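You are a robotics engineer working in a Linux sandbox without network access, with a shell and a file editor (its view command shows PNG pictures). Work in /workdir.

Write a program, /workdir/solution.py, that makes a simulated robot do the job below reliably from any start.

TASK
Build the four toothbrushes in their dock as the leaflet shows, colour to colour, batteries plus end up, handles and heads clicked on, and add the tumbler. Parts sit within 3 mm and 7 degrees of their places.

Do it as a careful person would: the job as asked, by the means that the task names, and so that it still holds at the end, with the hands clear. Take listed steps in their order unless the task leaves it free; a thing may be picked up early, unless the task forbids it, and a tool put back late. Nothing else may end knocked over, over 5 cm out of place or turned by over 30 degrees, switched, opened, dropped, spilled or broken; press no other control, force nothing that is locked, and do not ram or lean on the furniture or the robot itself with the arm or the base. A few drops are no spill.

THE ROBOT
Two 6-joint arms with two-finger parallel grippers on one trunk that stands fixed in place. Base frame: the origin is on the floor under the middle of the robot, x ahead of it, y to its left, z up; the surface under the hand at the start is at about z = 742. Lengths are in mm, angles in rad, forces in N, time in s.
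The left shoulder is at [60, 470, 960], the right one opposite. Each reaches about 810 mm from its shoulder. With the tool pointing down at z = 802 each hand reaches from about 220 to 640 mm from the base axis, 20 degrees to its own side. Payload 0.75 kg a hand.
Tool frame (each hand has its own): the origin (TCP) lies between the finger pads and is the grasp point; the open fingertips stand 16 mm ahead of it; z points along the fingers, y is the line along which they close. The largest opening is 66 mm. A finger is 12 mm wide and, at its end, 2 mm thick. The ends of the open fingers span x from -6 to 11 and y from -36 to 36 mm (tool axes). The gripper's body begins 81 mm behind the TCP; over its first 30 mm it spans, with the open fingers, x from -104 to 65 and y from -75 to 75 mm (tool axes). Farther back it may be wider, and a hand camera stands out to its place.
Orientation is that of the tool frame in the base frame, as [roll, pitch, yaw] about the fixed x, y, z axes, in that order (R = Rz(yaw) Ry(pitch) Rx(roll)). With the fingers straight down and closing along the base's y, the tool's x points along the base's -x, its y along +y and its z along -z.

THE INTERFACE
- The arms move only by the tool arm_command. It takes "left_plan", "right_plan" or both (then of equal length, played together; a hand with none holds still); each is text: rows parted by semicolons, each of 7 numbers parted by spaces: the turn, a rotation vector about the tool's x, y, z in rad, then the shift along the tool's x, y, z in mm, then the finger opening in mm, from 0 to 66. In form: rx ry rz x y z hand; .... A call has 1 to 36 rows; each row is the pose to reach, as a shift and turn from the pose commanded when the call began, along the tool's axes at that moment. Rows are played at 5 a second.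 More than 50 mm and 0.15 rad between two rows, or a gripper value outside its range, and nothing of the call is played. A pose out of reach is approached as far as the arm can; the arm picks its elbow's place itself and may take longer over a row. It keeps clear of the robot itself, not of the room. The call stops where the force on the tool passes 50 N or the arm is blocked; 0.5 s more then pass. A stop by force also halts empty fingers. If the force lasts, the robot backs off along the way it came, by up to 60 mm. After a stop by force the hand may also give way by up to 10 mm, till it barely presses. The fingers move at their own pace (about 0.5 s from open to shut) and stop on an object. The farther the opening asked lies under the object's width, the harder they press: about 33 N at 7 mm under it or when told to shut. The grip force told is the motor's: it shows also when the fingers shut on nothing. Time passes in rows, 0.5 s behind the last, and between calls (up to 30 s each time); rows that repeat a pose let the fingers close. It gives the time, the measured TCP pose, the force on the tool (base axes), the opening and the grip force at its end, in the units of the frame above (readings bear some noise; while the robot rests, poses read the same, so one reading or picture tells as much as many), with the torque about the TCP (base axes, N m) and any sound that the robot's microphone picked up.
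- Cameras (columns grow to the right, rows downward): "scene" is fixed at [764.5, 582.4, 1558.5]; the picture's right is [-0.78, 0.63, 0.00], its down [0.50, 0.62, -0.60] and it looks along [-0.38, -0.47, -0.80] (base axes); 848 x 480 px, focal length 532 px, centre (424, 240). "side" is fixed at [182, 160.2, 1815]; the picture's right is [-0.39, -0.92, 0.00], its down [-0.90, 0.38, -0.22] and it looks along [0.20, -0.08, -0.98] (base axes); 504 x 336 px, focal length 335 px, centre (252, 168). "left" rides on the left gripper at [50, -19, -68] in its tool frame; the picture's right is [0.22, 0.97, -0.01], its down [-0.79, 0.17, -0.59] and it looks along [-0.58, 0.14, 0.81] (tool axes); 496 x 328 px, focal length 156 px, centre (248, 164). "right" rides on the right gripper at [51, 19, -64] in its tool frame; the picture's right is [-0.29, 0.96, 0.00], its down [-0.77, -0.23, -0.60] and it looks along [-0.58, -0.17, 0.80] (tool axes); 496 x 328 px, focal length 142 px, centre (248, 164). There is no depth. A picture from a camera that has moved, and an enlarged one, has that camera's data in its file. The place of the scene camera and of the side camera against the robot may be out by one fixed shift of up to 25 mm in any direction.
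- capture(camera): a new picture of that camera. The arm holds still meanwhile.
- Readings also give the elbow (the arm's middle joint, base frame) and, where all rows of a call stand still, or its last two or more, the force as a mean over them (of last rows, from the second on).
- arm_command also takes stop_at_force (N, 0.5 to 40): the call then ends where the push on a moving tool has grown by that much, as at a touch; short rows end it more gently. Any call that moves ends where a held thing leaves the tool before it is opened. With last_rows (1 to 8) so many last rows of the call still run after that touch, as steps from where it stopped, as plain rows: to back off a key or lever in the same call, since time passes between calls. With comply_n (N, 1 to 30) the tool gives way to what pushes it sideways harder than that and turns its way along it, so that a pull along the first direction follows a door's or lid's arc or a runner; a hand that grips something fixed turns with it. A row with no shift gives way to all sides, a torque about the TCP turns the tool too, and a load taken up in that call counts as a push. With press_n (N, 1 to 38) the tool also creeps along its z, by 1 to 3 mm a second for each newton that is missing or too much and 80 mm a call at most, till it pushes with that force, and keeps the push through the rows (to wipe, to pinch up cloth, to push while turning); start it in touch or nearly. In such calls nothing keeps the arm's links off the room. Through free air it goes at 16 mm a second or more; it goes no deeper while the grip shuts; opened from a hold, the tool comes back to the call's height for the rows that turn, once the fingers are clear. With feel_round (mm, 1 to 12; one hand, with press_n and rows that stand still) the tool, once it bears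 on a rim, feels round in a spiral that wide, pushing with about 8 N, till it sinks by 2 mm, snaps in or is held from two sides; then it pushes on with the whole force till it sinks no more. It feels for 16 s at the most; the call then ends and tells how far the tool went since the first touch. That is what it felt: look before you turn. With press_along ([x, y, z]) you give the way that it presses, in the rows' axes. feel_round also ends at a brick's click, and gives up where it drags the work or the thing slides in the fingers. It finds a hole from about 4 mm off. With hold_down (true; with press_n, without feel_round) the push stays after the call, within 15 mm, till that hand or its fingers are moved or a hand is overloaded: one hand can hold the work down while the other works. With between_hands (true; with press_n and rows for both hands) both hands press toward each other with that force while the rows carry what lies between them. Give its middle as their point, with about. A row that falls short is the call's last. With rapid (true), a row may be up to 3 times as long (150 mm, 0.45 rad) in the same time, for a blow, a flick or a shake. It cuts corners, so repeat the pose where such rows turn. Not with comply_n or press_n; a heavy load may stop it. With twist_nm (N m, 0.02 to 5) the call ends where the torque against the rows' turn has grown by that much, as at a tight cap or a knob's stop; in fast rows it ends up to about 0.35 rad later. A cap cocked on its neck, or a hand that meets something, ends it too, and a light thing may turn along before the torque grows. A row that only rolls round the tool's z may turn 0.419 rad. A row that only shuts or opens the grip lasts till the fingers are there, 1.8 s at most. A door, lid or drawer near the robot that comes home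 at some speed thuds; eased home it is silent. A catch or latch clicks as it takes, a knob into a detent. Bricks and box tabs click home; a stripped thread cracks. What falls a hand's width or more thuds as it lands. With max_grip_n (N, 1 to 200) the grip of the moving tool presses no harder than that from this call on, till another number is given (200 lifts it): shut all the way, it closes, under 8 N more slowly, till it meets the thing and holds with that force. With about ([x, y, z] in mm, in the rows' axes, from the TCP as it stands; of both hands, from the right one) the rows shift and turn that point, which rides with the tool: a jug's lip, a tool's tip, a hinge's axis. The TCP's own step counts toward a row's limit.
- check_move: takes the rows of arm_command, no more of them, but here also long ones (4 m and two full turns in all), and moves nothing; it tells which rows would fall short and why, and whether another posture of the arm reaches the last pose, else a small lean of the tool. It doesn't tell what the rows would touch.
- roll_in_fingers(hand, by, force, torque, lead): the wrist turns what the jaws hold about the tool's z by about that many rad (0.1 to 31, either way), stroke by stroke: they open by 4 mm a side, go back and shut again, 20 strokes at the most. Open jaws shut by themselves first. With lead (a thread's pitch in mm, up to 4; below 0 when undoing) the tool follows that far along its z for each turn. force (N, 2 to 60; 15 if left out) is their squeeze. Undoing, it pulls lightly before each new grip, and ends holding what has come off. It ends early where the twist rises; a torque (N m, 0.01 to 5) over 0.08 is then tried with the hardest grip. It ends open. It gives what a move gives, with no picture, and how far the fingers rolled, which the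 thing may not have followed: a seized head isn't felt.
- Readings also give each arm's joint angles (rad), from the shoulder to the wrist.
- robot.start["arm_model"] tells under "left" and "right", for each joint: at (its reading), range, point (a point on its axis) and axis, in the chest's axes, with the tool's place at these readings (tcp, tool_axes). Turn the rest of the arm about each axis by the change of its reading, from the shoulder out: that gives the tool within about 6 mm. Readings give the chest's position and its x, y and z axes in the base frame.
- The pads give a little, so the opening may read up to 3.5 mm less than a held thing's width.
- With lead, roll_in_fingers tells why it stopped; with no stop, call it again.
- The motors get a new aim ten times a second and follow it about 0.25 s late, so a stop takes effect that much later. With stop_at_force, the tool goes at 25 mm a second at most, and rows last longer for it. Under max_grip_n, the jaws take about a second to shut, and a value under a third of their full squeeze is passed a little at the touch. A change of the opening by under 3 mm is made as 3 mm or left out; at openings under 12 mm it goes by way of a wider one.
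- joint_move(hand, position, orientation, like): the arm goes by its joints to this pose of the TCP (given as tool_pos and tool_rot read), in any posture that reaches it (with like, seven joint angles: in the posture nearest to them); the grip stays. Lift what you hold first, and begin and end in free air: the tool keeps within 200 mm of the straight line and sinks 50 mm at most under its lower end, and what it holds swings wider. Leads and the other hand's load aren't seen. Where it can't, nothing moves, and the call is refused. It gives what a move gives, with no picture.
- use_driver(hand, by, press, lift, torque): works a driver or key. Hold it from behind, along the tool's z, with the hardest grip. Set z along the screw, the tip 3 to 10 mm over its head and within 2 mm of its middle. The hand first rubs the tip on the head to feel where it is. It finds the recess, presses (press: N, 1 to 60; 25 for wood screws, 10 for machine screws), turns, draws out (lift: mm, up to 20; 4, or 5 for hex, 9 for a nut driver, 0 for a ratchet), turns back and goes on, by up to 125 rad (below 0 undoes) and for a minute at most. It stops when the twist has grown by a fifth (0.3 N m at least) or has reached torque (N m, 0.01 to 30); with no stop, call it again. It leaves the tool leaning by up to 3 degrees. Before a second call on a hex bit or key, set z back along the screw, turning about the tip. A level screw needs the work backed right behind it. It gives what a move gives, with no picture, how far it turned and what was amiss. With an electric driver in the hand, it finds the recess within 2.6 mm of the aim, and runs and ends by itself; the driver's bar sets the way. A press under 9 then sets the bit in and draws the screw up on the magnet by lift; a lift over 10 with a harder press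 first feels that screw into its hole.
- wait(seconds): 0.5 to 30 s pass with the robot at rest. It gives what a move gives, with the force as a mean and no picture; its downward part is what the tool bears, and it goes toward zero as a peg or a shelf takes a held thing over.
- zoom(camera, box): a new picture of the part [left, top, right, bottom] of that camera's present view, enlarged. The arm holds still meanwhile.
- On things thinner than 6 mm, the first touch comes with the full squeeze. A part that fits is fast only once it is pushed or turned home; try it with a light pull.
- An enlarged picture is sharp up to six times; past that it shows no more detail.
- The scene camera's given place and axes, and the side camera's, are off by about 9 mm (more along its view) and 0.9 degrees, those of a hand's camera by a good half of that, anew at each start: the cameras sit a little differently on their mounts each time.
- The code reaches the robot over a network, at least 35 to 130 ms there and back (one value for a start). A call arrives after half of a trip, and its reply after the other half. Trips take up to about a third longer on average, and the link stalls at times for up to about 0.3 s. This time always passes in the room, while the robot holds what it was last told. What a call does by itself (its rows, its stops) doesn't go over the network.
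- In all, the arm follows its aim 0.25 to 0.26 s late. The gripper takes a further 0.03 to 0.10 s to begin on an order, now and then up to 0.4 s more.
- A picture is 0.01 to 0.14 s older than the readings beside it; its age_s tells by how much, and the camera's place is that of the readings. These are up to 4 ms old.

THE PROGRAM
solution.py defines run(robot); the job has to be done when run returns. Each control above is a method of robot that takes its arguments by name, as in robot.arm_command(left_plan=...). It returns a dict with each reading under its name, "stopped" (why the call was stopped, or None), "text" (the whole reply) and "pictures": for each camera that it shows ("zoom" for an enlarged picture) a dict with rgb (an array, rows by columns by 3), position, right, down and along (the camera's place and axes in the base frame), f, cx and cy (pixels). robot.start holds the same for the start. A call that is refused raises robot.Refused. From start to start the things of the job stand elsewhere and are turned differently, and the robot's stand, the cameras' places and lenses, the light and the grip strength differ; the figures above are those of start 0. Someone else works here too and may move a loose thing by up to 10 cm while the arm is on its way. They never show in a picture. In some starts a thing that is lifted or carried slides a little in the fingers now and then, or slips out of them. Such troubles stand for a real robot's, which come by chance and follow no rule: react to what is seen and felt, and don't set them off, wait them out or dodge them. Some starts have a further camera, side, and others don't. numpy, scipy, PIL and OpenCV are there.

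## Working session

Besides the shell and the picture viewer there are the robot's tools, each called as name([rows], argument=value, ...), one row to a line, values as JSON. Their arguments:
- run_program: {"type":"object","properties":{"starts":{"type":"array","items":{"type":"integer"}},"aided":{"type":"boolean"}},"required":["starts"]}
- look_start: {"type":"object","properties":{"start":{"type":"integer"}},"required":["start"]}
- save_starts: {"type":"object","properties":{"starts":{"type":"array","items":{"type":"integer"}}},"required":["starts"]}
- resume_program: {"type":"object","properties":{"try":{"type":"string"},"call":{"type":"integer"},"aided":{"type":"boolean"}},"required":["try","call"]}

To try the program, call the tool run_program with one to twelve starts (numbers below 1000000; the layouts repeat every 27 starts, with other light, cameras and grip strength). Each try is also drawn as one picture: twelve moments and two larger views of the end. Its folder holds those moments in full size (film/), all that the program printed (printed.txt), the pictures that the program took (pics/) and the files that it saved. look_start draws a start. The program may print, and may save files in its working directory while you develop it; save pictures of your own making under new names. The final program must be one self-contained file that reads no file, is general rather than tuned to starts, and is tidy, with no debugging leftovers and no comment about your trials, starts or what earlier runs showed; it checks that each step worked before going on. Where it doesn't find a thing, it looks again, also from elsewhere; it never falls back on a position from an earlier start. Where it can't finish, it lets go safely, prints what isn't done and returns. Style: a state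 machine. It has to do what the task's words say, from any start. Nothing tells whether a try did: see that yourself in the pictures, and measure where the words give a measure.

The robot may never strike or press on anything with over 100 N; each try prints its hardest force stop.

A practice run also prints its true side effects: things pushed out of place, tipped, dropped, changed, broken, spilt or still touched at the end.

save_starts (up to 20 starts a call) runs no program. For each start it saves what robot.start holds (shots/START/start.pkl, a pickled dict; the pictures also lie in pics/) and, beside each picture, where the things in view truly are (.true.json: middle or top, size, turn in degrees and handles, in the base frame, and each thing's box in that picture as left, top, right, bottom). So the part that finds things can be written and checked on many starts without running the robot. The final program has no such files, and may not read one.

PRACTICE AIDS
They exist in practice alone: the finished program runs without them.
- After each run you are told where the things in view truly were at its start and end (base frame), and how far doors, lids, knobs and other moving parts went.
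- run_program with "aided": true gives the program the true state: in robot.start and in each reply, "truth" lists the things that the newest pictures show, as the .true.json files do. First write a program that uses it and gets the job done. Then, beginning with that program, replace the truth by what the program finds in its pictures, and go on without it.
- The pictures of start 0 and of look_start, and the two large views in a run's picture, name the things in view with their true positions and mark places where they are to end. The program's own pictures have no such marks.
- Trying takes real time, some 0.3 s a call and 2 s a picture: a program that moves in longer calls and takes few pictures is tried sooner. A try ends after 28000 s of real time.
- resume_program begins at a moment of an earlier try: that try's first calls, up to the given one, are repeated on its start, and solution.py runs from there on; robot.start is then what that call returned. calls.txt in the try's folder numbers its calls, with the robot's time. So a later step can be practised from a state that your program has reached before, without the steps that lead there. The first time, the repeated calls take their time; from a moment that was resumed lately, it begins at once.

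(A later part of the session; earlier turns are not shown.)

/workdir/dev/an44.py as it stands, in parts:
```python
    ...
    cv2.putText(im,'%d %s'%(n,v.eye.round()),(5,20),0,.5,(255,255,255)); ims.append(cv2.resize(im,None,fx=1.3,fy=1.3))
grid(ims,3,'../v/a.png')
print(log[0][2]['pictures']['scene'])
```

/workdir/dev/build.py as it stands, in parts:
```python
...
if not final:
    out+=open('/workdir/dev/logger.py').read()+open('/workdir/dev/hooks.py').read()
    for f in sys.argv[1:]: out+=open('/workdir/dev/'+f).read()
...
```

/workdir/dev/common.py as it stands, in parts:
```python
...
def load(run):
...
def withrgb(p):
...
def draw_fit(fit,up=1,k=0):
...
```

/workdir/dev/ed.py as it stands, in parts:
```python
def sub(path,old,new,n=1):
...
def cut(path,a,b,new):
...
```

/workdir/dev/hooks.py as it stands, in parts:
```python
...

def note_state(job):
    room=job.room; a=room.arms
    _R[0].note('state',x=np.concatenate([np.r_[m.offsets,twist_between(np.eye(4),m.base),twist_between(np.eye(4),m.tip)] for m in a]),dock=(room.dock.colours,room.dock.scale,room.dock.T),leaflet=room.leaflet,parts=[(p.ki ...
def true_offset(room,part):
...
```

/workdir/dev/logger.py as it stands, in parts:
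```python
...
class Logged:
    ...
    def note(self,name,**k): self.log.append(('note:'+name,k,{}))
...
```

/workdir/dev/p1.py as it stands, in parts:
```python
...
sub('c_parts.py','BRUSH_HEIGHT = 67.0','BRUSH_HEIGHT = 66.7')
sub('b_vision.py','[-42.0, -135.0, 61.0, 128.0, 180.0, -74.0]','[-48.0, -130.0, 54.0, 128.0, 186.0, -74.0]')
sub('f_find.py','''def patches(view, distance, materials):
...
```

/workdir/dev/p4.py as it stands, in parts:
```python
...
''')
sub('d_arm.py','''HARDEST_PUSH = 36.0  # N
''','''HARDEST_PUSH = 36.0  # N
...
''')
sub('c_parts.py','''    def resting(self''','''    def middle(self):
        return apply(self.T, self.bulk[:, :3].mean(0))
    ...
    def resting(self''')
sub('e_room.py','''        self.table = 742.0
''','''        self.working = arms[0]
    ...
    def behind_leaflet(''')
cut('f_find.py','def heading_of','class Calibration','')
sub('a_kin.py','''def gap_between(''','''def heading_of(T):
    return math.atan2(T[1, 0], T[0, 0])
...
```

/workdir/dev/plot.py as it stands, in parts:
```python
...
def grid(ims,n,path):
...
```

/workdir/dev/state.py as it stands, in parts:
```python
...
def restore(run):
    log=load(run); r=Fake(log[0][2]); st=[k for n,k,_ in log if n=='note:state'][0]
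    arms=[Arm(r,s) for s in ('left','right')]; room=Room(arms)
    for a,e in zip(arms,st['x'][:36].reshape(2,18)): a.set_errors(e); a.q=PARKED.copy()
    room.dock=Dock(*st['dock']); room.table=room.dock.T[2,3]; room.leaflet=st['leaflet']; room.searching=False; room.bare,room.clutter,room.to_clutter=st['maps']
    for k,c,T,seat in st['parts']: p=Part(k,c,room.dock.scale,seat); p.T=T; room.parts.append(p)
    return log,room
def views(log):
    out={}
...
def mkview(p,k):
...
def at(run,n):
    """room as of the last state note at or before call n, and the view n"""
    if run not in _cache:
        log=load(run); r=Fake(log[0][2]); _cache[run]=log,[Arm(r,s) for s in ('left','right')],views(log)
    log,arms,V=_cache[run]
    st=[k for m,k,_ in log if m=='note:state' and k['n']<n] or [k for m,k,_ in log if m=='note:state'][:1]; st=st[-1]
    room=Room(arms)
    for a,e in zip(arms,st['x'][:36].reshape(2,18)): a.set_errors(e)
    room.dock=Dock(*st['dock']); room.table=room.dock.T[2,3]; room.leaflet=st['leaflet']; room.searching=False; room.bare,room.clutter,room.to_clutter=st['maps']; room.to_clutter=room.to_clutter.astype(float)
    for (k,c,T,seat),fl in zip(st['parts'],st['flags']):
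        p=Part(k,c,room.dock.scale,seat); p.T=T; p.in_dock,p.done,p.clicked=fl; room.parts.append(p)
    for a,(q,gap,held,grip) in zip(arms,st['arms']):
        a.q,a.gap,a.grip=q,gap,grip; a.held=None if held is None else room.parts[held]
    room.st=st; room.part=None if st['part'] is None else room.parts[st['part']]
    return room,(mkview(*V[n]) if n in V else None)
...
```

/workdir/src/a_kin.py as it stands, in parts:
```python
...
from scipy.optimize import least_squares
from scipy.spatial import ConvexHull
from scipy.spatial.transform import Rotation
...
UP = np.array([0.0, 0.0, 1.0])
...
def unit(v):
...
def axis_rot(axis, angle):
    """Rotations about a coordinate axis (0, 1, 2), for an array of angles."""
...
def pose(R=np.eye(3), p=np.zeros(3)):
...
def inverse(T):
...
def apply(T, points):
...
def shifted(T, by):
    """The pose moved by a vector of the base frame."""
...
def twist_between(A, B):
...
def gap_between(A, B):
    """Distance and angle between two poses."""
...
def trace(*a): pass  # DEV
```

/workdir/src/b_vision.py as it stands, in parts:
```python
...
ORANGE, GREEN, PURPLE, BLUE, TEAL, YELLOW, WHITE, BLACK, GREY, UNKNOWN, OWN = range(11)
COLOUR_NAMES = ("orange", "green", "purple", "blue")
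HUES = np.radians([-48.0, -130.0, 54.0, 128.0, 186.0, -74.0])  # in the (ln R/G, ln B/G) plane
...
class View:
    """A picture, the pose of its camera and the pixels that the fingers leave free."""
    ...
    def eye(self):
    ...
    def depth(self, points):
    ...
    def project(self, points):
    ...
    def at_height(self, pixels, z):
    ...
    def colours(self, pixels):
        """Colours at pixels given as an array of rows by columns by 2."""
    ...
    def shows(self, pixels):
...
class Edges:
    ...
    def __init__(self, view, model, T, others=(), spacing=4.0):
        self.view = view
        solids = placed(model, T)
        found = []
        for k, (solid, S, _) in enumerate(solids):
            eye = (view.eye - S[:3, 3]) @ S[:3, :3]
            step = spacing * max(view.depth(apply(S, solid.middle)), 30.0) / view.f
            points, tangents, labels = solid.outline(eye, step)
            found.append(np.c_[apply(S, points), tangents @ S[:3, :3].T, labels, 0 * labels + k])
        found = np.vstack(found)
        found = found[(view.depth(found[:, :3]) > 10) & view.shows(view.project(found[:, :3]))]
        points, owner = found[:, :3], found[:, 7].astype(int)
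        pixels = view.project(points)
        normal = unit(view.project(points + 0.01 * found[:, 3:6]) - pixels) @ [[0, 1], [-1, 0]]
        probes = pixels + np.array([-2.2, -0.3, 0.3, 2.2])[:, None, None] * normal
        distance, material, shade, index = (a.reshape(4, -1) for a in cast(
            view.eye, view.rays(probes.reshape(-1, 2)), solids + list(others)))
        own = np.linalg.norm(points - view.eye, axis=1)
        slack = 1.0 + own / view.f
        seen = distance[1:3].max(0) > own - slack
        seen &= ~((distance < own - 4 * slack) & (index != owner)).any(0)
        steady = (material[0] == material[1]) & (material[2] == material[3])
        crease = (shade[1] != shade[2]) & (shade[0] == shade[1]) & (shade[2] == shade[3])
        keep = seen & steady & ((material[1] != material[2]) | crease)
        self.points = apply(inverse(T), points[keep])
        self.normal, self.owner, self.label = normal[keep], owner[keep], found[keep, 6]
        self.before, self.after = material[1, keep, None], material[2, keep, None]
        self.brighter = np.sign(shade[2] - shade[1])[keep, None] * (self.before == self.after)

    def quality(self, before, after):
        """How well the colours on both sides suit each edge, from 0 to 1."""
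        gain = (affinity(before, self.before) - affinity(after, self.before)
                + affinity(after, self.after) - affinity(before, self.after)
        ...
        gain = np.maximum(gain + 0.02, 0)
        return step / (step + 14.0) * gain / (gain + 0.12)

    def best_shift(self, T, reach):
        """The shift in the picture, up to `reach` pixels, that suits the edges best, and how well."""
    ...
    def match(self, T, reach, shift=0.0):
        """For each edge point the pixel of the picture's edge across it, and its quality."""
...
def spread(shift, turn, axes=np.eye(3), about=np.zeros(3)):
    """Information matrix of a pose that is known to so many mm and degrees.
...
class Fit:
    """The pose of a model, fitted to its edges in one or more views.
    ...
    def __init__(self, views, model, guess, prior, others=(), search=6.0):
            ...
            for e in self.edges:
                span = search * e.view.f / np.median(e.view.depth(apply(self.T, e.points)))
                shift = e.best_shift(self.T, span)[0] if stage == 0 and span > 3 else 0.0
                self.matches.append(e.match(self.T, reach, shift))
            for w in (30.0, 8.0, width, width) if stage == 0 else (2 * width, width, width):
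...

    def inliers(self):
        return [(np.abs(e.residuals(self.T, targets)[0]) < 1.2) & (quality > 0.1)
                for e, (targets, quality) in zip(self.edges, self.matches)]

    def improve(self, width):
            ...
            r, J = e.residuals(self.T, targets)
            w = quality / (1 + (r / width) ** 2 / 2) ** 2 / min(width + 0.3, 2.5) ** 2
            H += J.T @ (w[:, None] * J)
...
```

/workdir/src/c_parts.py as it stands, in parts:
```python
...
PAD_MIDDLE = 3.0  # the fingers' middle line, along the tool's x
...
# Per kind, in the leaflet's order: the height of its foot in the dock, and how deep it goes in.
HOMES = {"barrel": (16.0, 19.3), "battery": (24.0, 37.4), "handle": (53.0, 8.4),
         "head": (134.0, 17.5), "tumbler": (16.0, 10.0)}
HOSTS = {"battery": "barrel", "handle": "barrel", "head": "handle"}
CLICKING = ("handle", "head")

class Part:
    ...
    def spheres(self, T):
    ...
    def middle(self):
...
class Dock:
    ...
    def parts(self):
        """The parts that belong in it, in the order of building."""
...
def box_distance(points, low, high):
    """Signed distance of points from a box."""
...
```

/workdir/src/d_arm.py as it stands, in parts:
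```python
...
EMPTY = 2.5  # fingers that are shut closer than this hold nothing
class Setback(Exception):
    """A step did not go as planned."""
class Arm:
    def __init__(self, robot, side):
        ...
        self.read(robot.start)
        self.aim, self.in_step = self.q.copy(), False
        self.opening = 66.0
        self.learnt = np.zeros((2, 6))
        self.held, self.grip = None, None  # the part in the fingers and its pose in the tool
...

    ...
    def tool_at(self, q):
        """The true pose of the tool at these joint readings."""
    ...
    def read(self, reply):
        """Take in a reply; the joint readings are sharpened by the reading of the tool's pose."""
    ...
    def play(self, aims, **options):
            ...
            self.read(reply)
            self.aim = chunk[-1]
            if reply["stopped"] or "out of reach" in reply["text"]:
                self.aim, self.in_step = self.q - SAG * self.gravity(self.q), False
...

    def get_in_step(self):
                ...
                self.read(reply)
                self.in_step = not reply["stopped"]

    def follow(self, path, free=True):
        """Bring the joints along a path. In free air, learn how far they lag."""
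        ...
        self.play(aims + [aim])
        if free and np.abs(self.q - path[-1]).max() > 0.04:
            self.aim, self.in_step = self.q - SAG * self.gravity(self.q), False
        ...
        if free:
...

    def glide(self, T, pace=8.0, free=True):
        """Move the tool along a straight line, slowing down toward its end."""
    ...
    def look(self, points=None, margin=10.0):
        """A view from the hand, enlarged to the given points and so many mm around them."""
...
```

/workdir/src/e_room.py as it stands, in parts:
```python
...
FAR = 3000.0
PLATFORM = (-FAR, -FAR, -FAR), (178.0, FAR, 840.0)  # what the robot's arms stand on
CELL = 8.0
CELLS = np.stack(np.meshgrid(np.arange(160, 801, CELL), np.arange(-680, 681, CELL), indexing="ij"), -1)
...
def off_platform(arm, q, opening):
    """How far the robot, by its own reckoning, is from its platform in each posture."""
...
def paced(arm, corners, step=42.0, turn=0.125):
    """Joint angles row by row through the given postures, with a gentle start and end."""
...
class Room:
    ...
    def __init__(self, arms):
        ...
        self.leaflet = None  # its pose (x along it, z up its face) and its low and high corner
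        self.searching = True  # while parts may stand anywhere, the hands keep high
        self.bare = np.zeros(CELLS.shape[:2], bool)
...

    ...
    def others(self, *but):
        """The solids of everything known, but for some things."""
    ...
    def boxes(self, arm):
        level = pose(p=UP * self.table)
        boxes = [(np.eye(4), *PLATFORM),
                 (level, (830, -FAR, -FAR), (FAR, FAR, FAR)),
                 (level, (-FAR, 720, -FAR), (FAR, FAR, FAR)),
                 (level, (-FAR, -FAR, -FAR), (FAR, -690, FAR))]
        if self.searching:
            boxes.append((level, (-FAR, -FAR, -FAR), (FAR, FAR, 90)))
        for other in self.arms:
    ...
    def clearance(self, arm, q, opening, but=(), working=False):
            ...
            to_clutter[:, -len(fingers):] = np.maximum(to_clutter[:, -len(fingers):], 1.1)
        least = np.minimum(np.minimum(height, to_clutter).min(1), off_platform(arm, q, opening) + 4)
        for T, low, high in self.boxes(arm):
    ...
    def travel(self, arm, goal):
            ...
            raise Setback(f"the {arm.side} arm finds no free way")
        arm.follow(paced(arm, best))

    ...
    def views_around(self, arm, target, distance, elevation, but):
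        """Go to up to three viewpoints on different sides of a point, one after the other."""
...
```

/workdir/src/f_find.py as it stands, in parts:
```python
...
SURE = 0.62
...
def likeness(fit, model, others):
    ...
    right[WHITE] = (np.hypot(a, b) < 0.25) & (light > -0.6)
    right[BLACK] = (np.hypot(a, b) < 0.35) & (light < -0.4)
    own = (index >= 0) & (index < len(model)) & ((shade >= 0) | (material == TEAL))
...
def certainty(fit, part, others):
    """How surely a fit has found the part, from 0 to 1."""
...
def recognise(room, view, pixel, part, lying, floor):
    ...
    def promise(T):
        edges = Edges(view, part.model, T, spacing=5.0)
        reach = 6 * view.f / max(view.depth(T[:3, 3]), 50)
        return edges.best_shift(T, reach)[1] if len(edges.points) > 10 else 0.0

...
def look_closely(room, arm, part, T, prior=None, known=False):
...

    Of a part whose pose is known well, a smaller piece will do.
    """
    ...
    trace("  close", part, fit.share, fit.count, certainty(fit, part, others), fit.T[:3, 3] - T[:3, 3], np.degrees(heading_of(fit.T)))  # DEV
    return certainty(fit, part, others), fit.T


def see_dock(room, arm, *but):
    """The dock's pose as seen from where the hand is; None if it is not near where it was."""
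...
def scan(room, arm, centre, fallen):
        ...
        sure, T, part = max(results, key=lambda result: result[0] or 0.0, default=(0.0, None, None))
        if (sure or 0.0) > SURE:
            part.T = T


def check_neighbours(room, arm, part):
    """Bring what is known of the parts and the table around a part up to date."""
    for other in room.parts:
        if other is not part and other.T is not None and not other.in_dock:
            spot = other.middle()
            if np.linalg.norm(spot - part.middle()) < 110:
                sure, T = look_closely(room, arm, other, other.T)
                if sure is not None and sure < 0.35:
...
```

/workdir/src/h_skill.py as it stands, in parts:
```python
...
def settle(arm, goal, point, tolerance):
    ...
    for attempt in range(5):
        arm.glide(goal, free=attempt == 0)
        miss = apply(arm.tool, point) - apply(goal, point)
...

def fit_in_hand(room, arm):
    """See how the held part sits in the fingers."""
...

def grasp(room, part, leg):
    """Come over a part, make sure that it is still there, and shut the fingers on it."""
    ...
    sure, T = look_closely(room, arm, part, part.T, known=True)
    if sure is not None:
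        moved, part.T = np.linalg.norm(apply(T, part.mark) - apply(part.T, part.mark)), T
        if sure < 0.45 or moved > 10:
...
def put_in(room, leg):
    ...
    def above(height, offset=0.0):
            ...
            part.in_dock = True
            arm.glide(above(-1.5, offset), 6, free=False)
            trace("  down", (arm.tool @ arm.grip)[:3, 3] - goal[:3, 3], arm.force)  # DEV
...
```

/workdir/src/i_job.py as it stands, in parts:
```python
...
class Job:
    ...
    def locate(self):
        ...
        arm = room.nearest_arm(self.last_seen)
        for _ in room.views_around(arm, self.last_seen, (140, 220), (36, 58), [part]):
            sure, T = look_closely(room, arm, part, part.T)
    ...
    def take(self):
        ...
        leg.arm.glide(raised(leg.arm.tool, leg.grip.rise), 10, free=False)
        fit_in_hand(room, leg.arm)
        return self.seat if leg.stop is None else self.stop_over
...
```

View /workdir/v/a.png

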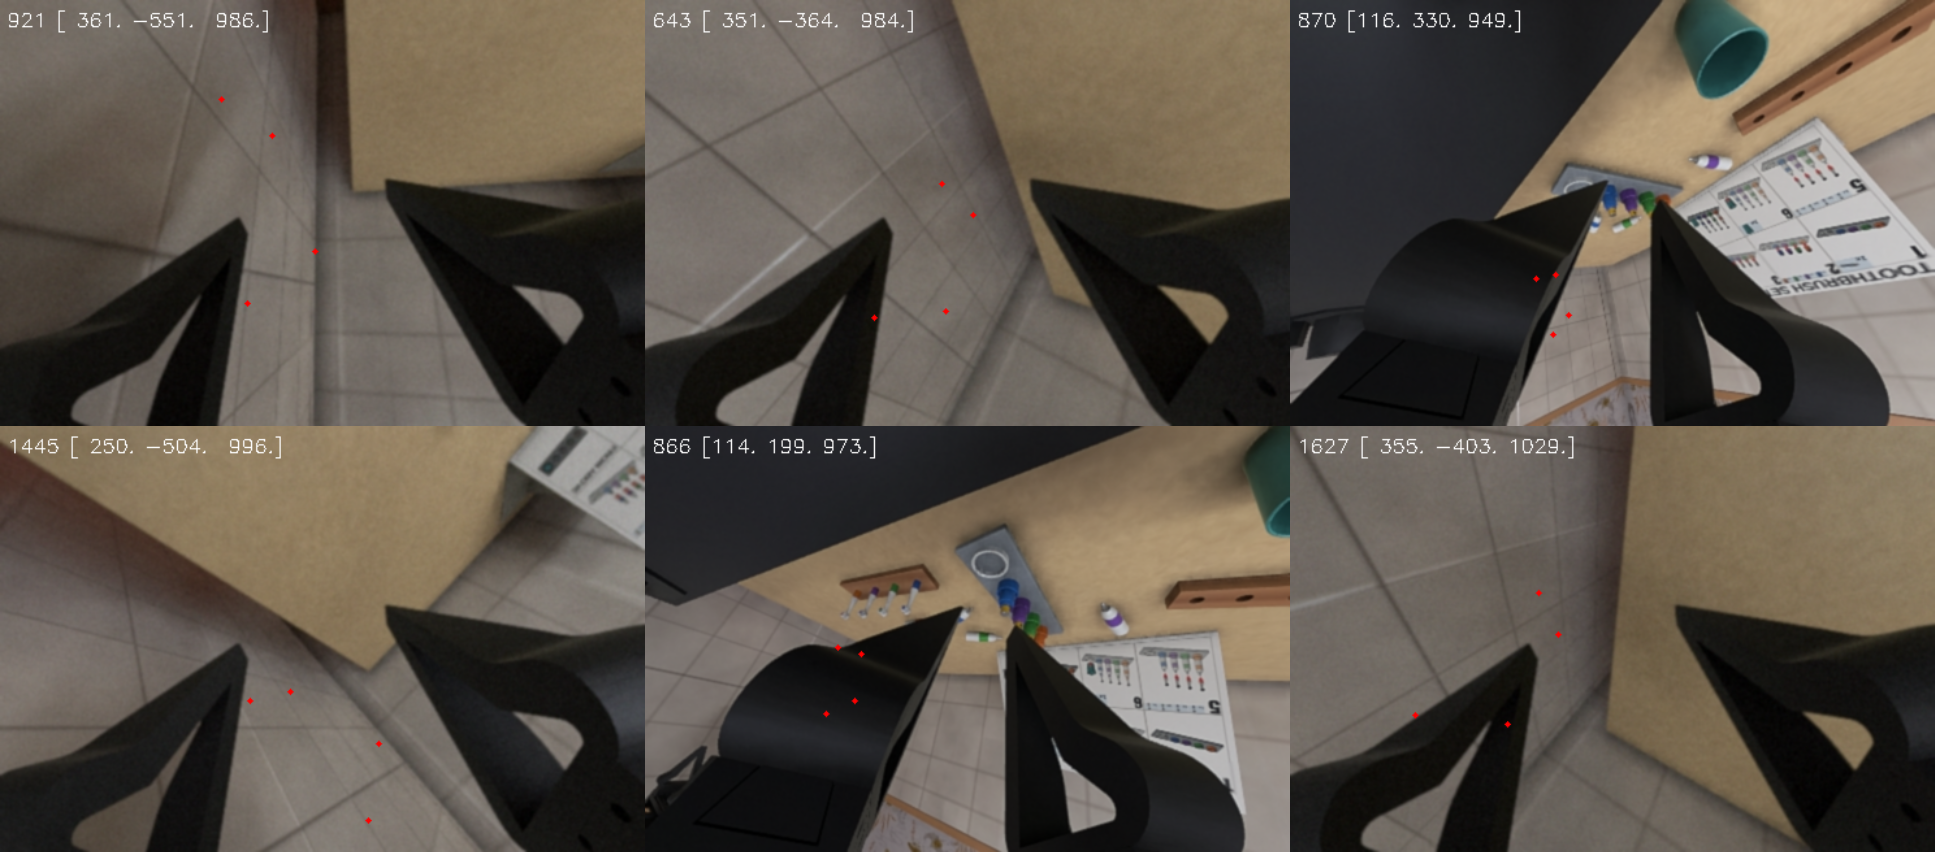

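```bash
cd /workdir/dev; cat > an45.py <<'EOF'
from state import *
ims=[]
X,Y=np.meshgrid(np.arange(1000,-100,-4.),np.arange(900,-900,-4.),indexing='ij')
for d in sorted(glob.glob('/workdir/runs/012_start*'),key=lambda s:int(s.split('start')[1])):
    run=os.path.basename(d); log,room=restore(run); V=views(log); L=[]
    P=np.dstack([X,Y,0*X+room.table])
    for n,(p,k) in V.items():
        if p['f']<200:
            v=mkview(p,k); px=v.project(P); c=v.colours(px); ok=v.shows(px)&(v.depth(P)>10)&(unit(v.eye-P)[...,2]>0.3); c[~ok]=np.nan; L.append(c)
    im=np.nan_to_num(np.nanmedian(L[:30],0))[:,:,::-1].clip(0,255).astype('u1').copy()
    f=lambda x,y:(int((900-y)/4),int((1000-x)/4))
    cv2.rectangle(im,f(178,600),f(800,-600),(0,0,255)); cv2.putText(im,run,(5,15),0,.5,(255,255,255))
    for p in room.parts:
        if p.T is not None: cv2.circle(im,f(*p.middle()[:2]),3,(255,0,0),-1)
    ims.append(im)
grid(ims,4,'../v/a.png')
EOF
python -W ignore an45.py
```

```text
(no output)
```

View /workdir/v/a.png

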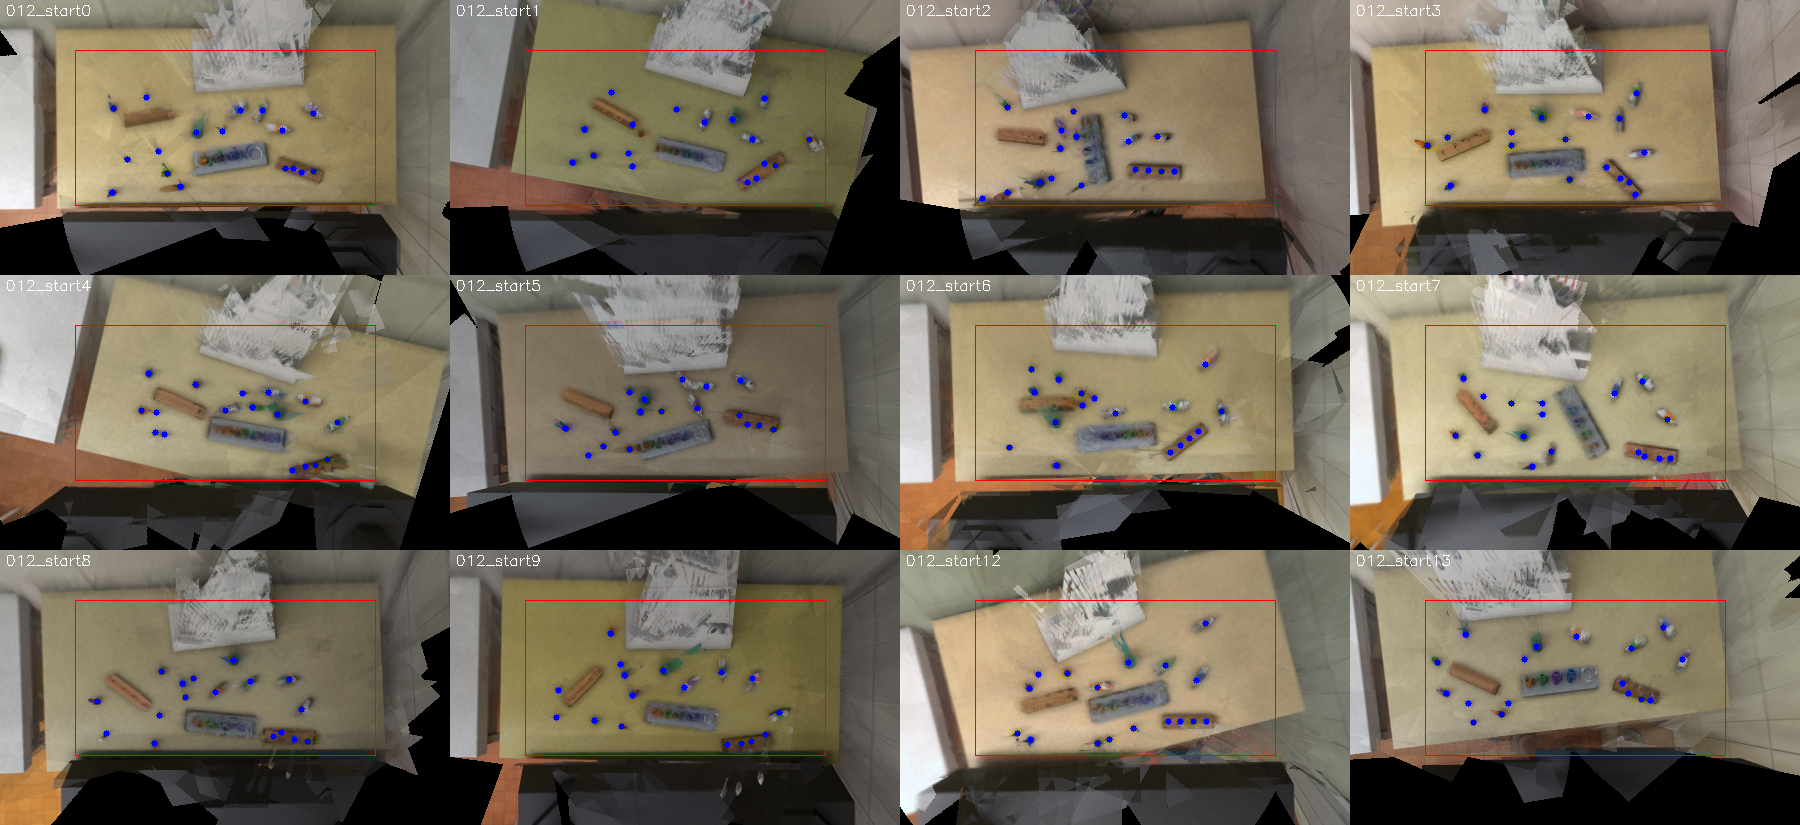

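```bash
cd /workdir/dev && cat > an40.py <<'EOF'
from state import *
ims=[]
for run,n in (('013_start0',1305),('013_start0',1307),('013_start2',1776),('013_start2',1778),('013_start2',1787),('013_start2',1819)):
    room,v=at(run,n); a=[a for a in room.arms if a.held][0]; p=a.held
    tool=v.T@inverse(a.mount); grip=a.grip
    prior = spread((3, 1, 3), (2, 5, 2), grip[:3, :3].T, apply(inverse(grip), (3,0,8)))
    f=Fit([v],p.model,tool@grip,prior,room.others(p),5); ims.append(draw_fit(f,2)); print(twist_between(tool@grip,f.T))
grid(ims,2,'../v/a.png')
for s in (0,1,2):
    p=load('013_start%d'%s)[0][2]['pictures']['scene']; v=View(withrgb(p))
print(v.at_height([[111,109.5],[85,118],[137,103]],840),v.at_height([[111,109.5]],800),v.at_height([[18,0],[58,0]],1100),v.project([[-60,0,1100],[0,0,1100]]))
EOF
python an40.py
```

```text
[-1.52 -0.27 -0.44 -0.    0.02  0.  ]
[-0.12  0.05 -0.02  0.    0.   -0.  ]
[-0.07  0.09 -0.01  0.    0.    0.  ]
[-3.18 -0.22 -1.06  0.    0.04  0.  ]
[ 1.37 -1.   -0.18 -0.    0.05  0.  ]
[-0.02 -0.06 -0.02 -0.    0.   -0.  ]
[[-186.3     1.61  840.  ]
 [-205.58  -37.39  840.  ]
 [-162.76   38.36  840.  ]] [[-233.47   14.76  800.  ]] [[-131.85  -35.31 1100.  ]
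 [ -90.93   -4.74 1100.  ]] [[ 75.97   7.42]
 [105.77  26.19]]
```

View /workdir/v/a.png

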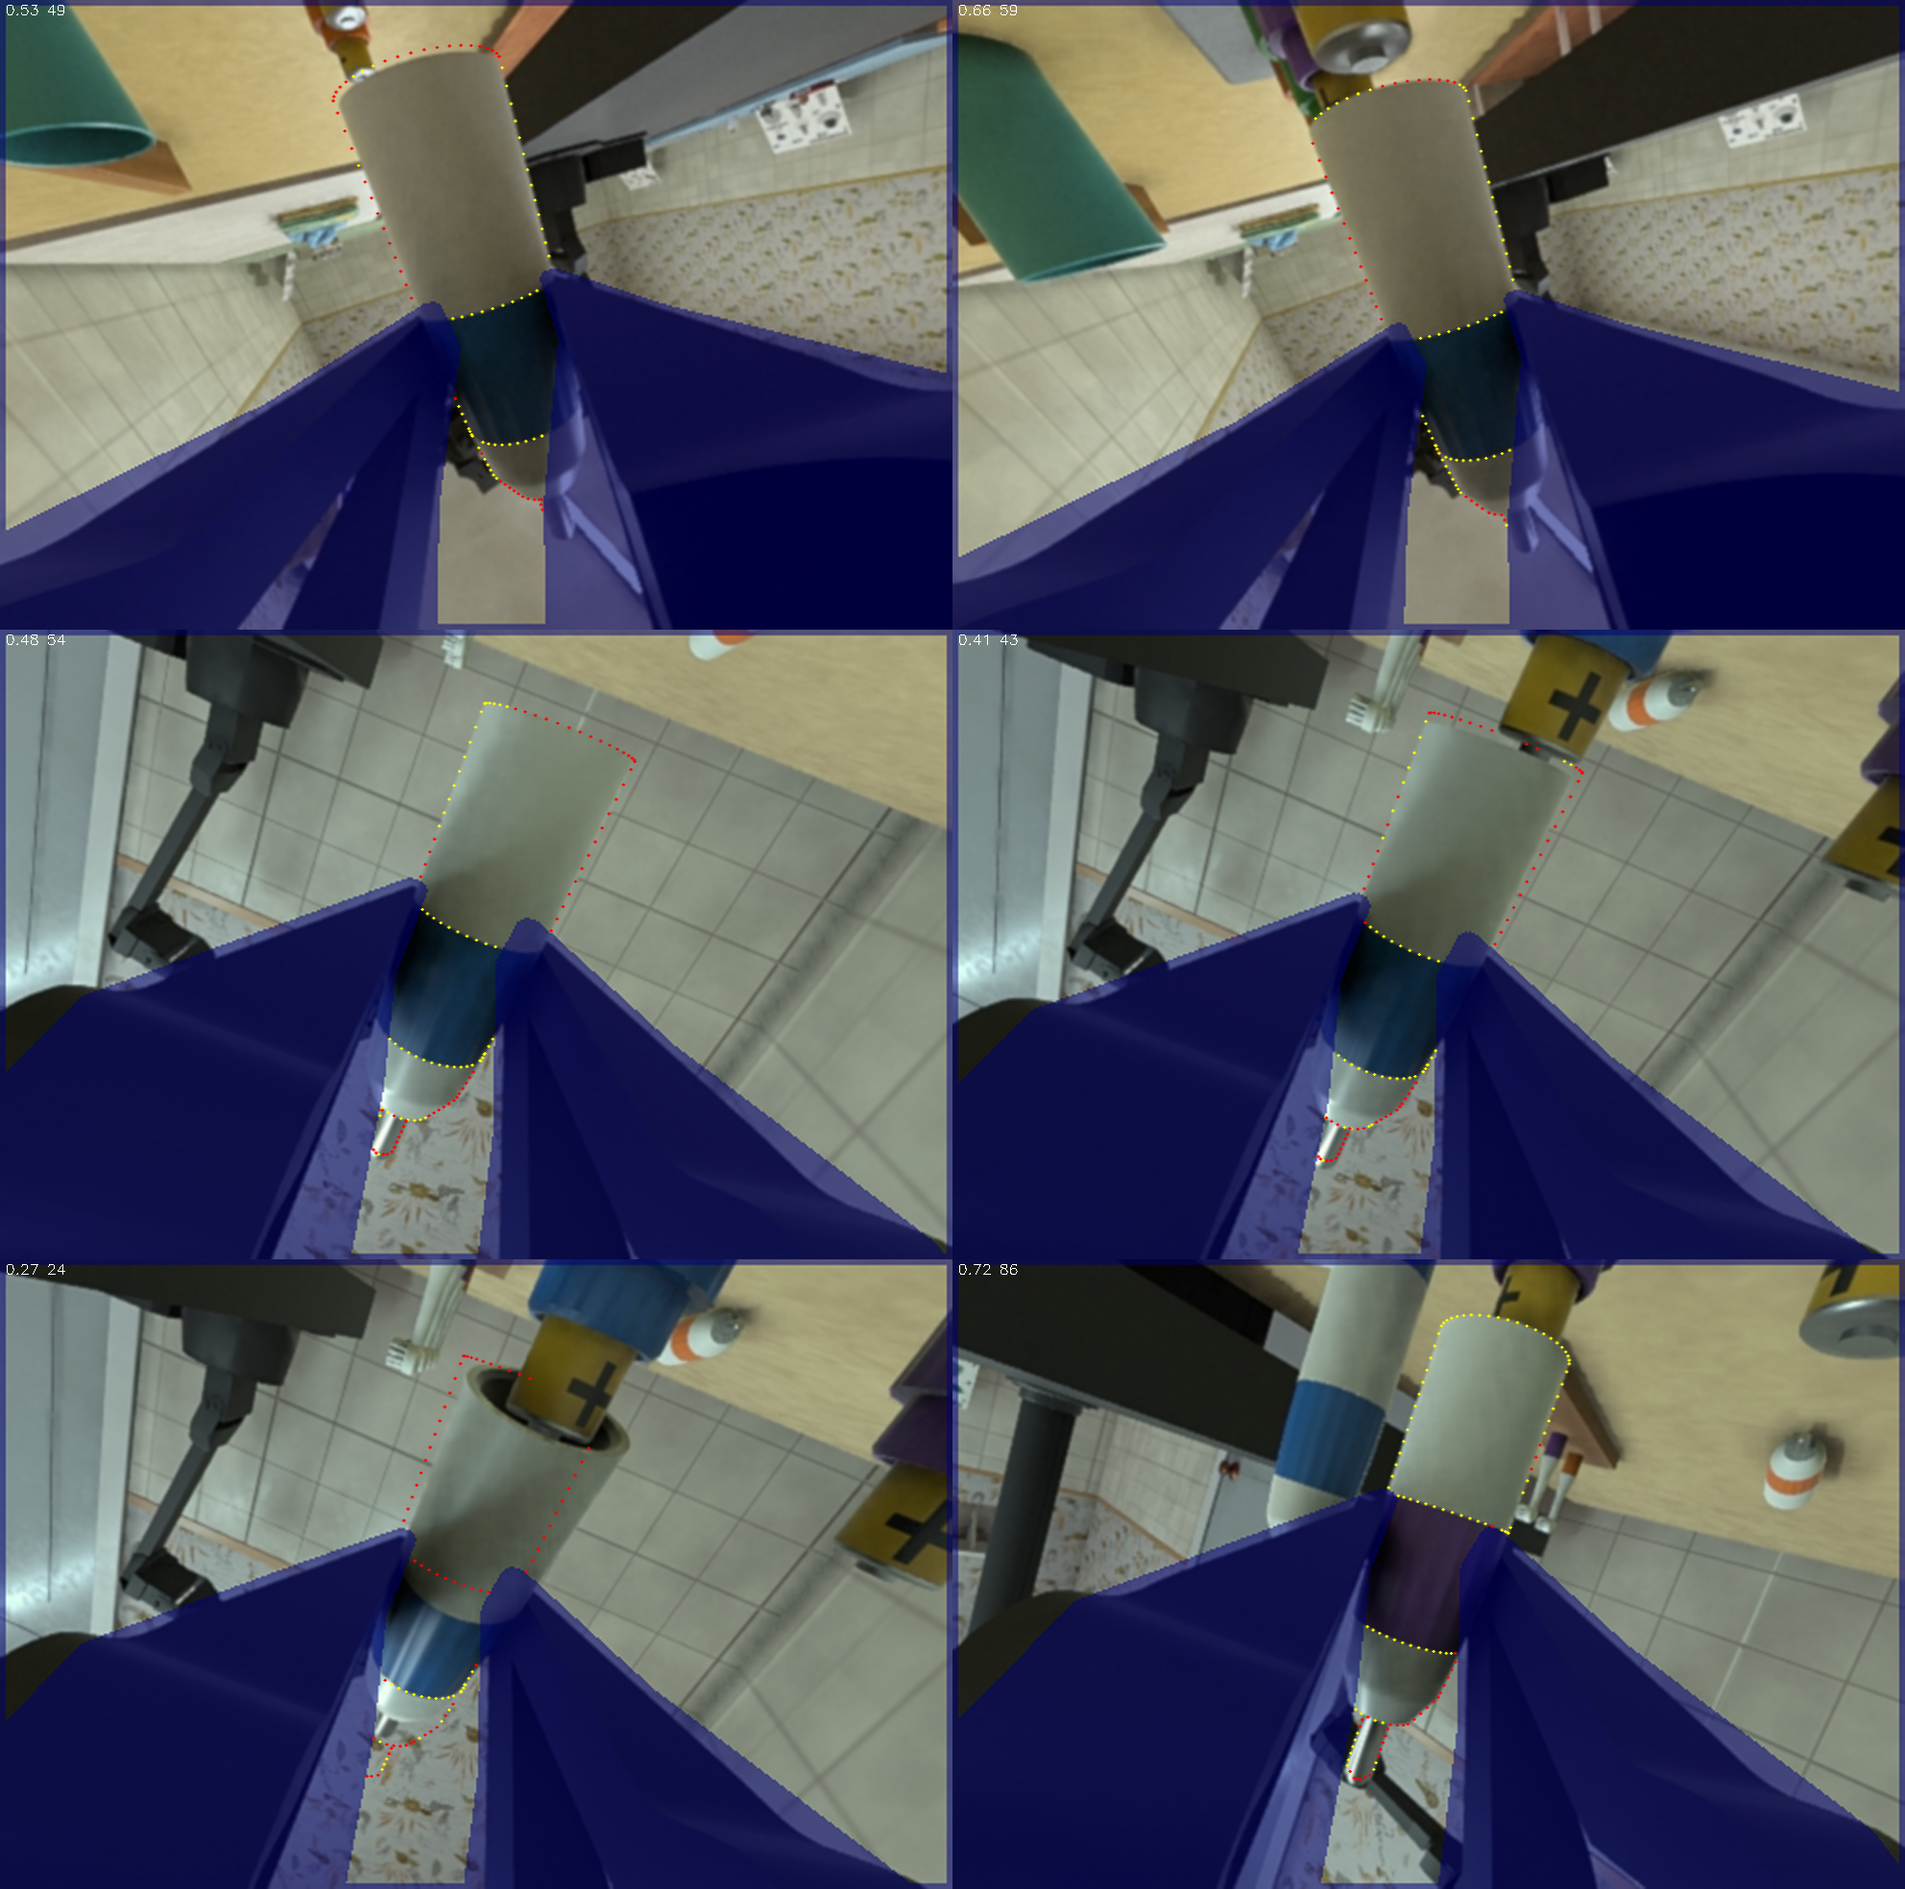

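```bash
cd /workdir/dev && cat > p.py <<'EOF'
from ed import *
# edges: white may be darker than what is behind it
sub('b_vision.py','''        self.brighter = np.sign(shade[2] - shade[1])[keep, None] * (self.before == self.after)
''','''        self.brighter = np.sign(shade[2] - shade[1])[keep, None] * (self.before == self.after)
        # In the shade, a white thing may be darker than what lies behind it.
        self.either_way = (np.isin(self.before, PALE) & np.isin(self.after, PALE) & (self.before != self.after))
''')
sub('b_vision.py','''        return step / (step + 14.0) * gain / (gain + 0.12)''','''        return step / (step + 14.0) * np.maximum(gain / (gain + 0.12), 0.45 * self.either_way)''')
sub('b_vision.py','''COLOUR_NAMES =''','''PALE = (WHITE, GREY, UNKNOWN)
COLOUR_NAMES =''')
# scale-aware tolerances
sub('b_vision.py','''        self.points = apply(inverse(T), points[keep])
''','''        self.points = apply(inverse(T), points[keep])
        self.pixels_per_mm = view.f / np.median(view.depth(points[keep])) if keep.any() else 1.0
        self.grain = float(np.clip(self.pixels_per_mm / 2.4, 1, 2.5))  # how exact the model is, in pixels
''')
sub('b_vision.py','''                span = search * e.view.f / np.median(e.view.depth(apply(self.T, e.points)))
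''','''                span = search * e.pixels_per_mm
''')
sub('b_vision.py','e.match(self.T, reach, shift))','e.match(self.T, reach * e.grain, shift))')
sub('b_vision.py','targets)[0]) < 1.2) &','targets)[0]) < 1.2 * e.grain) &')
sub('b_vision.py','''            w = quality / (1 + (r / width) ** 2 / 2) ** 2 / min(width + 0.3, 2.5) ** 2''','''            w = quality / ((1 + (r / width / e.grain) ** 2 / 2) * min(width + 0.3, 2.5) * e.grain) ** 2''')
sub('f_find.py','''        reach = 6 * view.f / max(view.depth(T[:3, 3]), 50)
        return edges.best_shift(T, reach)[1]''','''        return edges.best_shift(T, 6 * edges.pixels_per_mm)[1]''')
sub('f_find.py','''    right[BLACK] = (np.hypot(a, b) < 0.35) & (light < -0.4)''','''    right[BLACK] = (np.hypot(a, b) < 0.15 - 0.5 * light) & (light < -0.4)''')
sub('f_find.py','''    return certainty(fit, part, others), fit.T


def see_dock''','''    return fit.share if known else certainty(fit, part, others), fit.T


def see_dock''')
sub('f_find.py','''    Of a part whose pose is known well, a smaller piece will do.''','''    Of a part whose pose is known well, a piece of its outline will do.''')
# drift of the commanded pose
sub('d_arm.py','''        self.aim, self.in_step = self.q.copy(), False
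''','''        self.aim, self.in_step = self.q.copy(), False
        self.moves = 0  # since the commanded pose was last made known; each adds a little error
''')
sub('d_arm.py','''            self.aim = chunk[-1]
''','''            self.aim, self.moves = chunk[-1], self.moves + 1
''')
sub('d_arm.py','''                self.in_step = not reply["stopped"]''','''                self.in_step, self.moves = not reply["stopped"], 0''')
sub('d_arm.py','''        if free and np.abs(self.q - path[-1]).max() > 0.04:''','''        distance, angle = gap_between(self.tool, self.tool_at(path[-1]))
        if free and (distance > 15 or angle > 0.06):''')
sub('e_room.py','''        arm.follow(paced(arm, best))''','''        arm.in_step &= arm.moves < 8
        arm.follow(paced(arm, best))''')
sub('h_skill.py','''        arm.glide(goal, free=attempt == 0)''','''        arm.glide(goal)''')
# fence
sub('e_room.py','''        boxes = [(np.eye(4), *PLATFORM),
                 (level, (830, -FAR, -FAR), (FAR, FAR, FAR)),
                 (level, (-FAR, 720, -FAR), (FAR, FAR, FAR)),
                 (level, (-FAR, -FAR, -FAR), (FAR, -690, FAR))]
        if self.searching:
            boxes.append((level, (-FAR, -FAR, -FAR), (FAR, FAR, 90)))''','''        boxes = [(np.eye(4), *PLATFORM)]
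        if self.searching:
            boxes.append((np.eye(4), (-FAR, -FAR, -FAR), (FAR, FAR, self.table + 90)))''')
sub('e_room.py','''        level = pose(p=UP * self.table)
''','')
sub('e_room.py','''CELL = 8.0''','''# Walls may stand close by: the hands stay within these bounds, or near where a part was seen.
FENCE, LEEWAY = ((-140.0, -595.0), (715.0, 640.0)), 200.0
CELL = 8.0''')
sub('e_room.py','''        self.searching = True  # while''','''        self.finds = [(400.0, 0.0)]
        self.searching = True  # while''')
sub('e_room.py','''        least = np.minimum(np.minimum(height, to_clutter).min(1), off_platform(arm, q, opening) + 4)''','''        to_fence = np.maximum(-box_distance(points[..., :2], *FENCE),
                              LEEWAY - KDTree(self.finds).query(points[..., :2])[0]) - sizes
        least = np.minimum(np.min([height, to_clutter, to_fence], (0, 2)), off_platform(arm, q, opening) + 4)''')
sub('a_kin.py','import ConvexHull','import ConvexHull, KDTree')
sub('f_find.py','''        if (sure or 0.0) > SURE:
            part.T = T
''','''        if (sure or 0.0) > SURE:
            part.T = T
            room.finds.append(part.middle()[:2])
''')
# in-hand
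cut('h_skill.py','def fit_in_hand','def grasp','''def fit_in_hand(room, arm, seen_before=True):
    """See how the held part sits in the fingers, and whether it has slid."""
    part, tool = arm.held, arm.tool
    if arm.gap < EMPTY:
        raise Setback(f"the {part} has slipped out")
    view, others = arm.look(part.spheres(tool @ arm.grip)[:, :3], part.bulk[:, 3].max() + 12), room.others(part)
    pads = pose(p=(PAD_MIDDLE, 0, 8))

    def fit(slide=0.0, swing=0.0, freedom=1.0):
        grip = shifted(pads @ pose(axis_rot(1, swing)) @ inverse(pads) @ arm.grip, -slide * tool[2, :3] * (1, 0, 1))
        prior = spread((3, 1, 3), (2, 5, 2), grip[:3, :3].T, apply(inverse(grip), pads[:3, 3]))
        return Fit([view], part.model, tool @ grip, prior / freedom ** 2, others, 5 * freedom)

    best = fit(freedom=0.01 if seen_before else 1.0)
    rivals = [fit()] if best.share > 0.7 else [
        fit(slide, swing) for slide in (0, 4, 9, -4) for swing in (0, -0.15, 0.15, -0.3, 0.3, -0.5, 0.5)]
    rival = max(rivals, key=lambda fit: fit.share * (fit.count > 20))
    trace("  inhand", best.share, best.count, rival.share, twist_between(tool @ arm.grip, rival.T) * [1, 1, 1, 57, 57, 57], "gap", arm.gap)  # DEV
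    if rival.share > best.share + (0.05 if best.share > 0.7 else 0.1):
        best = rival
    if best.share < 0.4:
        raise Setback(f"the {part} does not sit in the fingers as it should")
    arm.grip = inverse(tool) @ best.T


''')
sub('i_job.py','fit_in_hand(room, leg.arm)','fit_in_hand(room, leg.arm, seen_before=False)')
# resting heights before the click
sub('c_parts.py','''CLICKING = ("handle", "head")''','''CLICKING = {"handle": 1.5, "head": 4.5}  # how far above their places they rest before the click''')
sub('h_skill.py','''above(-1.5, offset), 6''','''above(CLICKING.get(part.kind, 0.0) - 1.5, offset), 6''')
sub('c_parts.py','''HOMES = {"barrel": (16.0, 19.3), "battery": (24.0, 37.4), "handle": (53.0, 8.4),
         "head": (134.0, 17.5), "tumbler": (16.0, 10.0)}''','''HOMES = {"barrel": (16.7, 18.8), "battery": (24.7, 37.0), "handle": (53.8, 8.0),
         "head": (134.8, 17.0), "tumbler": (16.0, 10.0)}''')
cut('i_job.py','''            if sure is not None:
                break''','''        check_neighbours''','''            if (sure or 0.0) > SURE:
                break
            if sure is not None and sure < 0.25:
                misses += 1
                if misses > 1:
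                    break
        if (sure or 0.0) <= SURE:
            part.T = None
            raise Setback(f"the {part} is not seen where it was")
        part.T = T
''')
sub('i_job.py','''        for _ in room.views_around(arm, self.last_seen, (140, 220)''','''        sure, misses = None, 0
        for _ in room.views_around(arm, self.last_seen, (140, 220)''')
EOF
python p.py && cat >> hooks.py <<'EOF'
_J=[None]; _init=Job.__init__
def _init2(self,robot): _J[0]=self; _init(self,robot)
Job.__init__=_init2
def _probing(name):
    f=globals()[name]
    def g(room,arm,*a,**k):
        if room.parts and not room.searching:
            note_state(_J[0],False); _R[0].note('probe',fn=name,side=room.arms.index(arm),a=[('part',room.parts.index(x)) if isinstance(x,Part) else x for x in a],k=k,n=_R[0].n)
        return f(room,arm,*a,**k)
    globals()[name]=g
for _n in ('look_closely','fit_in_hand','see_place','see_dock'): _probing(_n)
EOF
python - <<'EOF'
s=open('hooks.py').read()
s=s.replace("def note_state(job):","def note_state(job,maps=True):").replace("maps=(room.bare.copy()","finds=list(room.finds),maps=maps and (room.bare.copy()")
open('hooks.py','w').write(s)
s=open('state.py').read()
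s=s.replace("; room.bare,room.clutter,room.to_clutter=st['maps']; room.to_clutter=room.to_clutter.astype(float)","; room.finds=st.get('finds',room.finds)\n    room.bare,room.clutter,room.to_clutter=([k['maps'] for m,k,_ in log if m=='note:state' and k['maps'] and k['n']<=st['n']] or [(room.bare,room.clutter,room.to_clutter)])[-1]; room.to_clutter=room.to_clutter.astype(float)")
s=s.replace("    return log,room\n","    room.finds+=[p.middle()[:2] for p in room.parts if p.T is not None]; room.to_clutter=room.to_clutter.astype(float)\n    return log,room\n")
open('state.py','w').write(s)
EOF
python build.py; ls; cat an23.py
```

```text
an1.py
an10.py
an11.py
an12.py
an13.py
an14.py
an15.py
an16.py
an17.py
an18.py
an19.py
an2.py
an20.py
an21.py
an22.py
an23.py
an24.py
an25.py
an26.py
an27.py
an28.py
an29.py
an3.py
an30.py
an31.py
an32.py
an33.py
an34.py
an4.py
an40.py
an41.py
an42.py
an43.py
an44.py
an45.py
an5.py
an6.py
an7.py
an8.py
an9.py
ba.py
build.py
common.py
ed.py
exp1.py
exp2.py
exp3.py
exp4.py
exp5.py
exp6.py
exp_base.py
hooks.py
kin.pkl
logger.py
o.npy
p.py
p1.py
p2.py
p3.py
p4.py
plot.py
show.py
state.py
from state import *
import time
def tr_(*a):
    if a[-4]>5: print('   ',' '.join('%.1f'%x if isinstance(x,float) else str(x) for x in a[1:] if x not in ('end','side','grip')))
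g_plan.trace=tr_
for d in sorted(glob.glob('../runs/%s*'%sys.argv[1])):
    run=os.path.basename(d); log,room=restore(run); s=room.dock.scale; t=time.time(); print(run)
    if run=='012_start1': room.parts[3].T=pose(p=[463,140,room.table])
    for part in room.parts:
            try:
                for _ in range(4):
                    if part.T is None: break
                    leg=plan_leg(room,part); room.bare|=np.linalg.norm(CELLS-apply(part.T,part.mark)[:2],axis=2)<(50 if part.kind=='handle' else 24); part.T=leg.stop
            except Setback as e: print('   !!!',e)
            part.T=room.dock.T@part.home; part.in_dock=True
    print('   %.1f s'%(time.time()-t))
```

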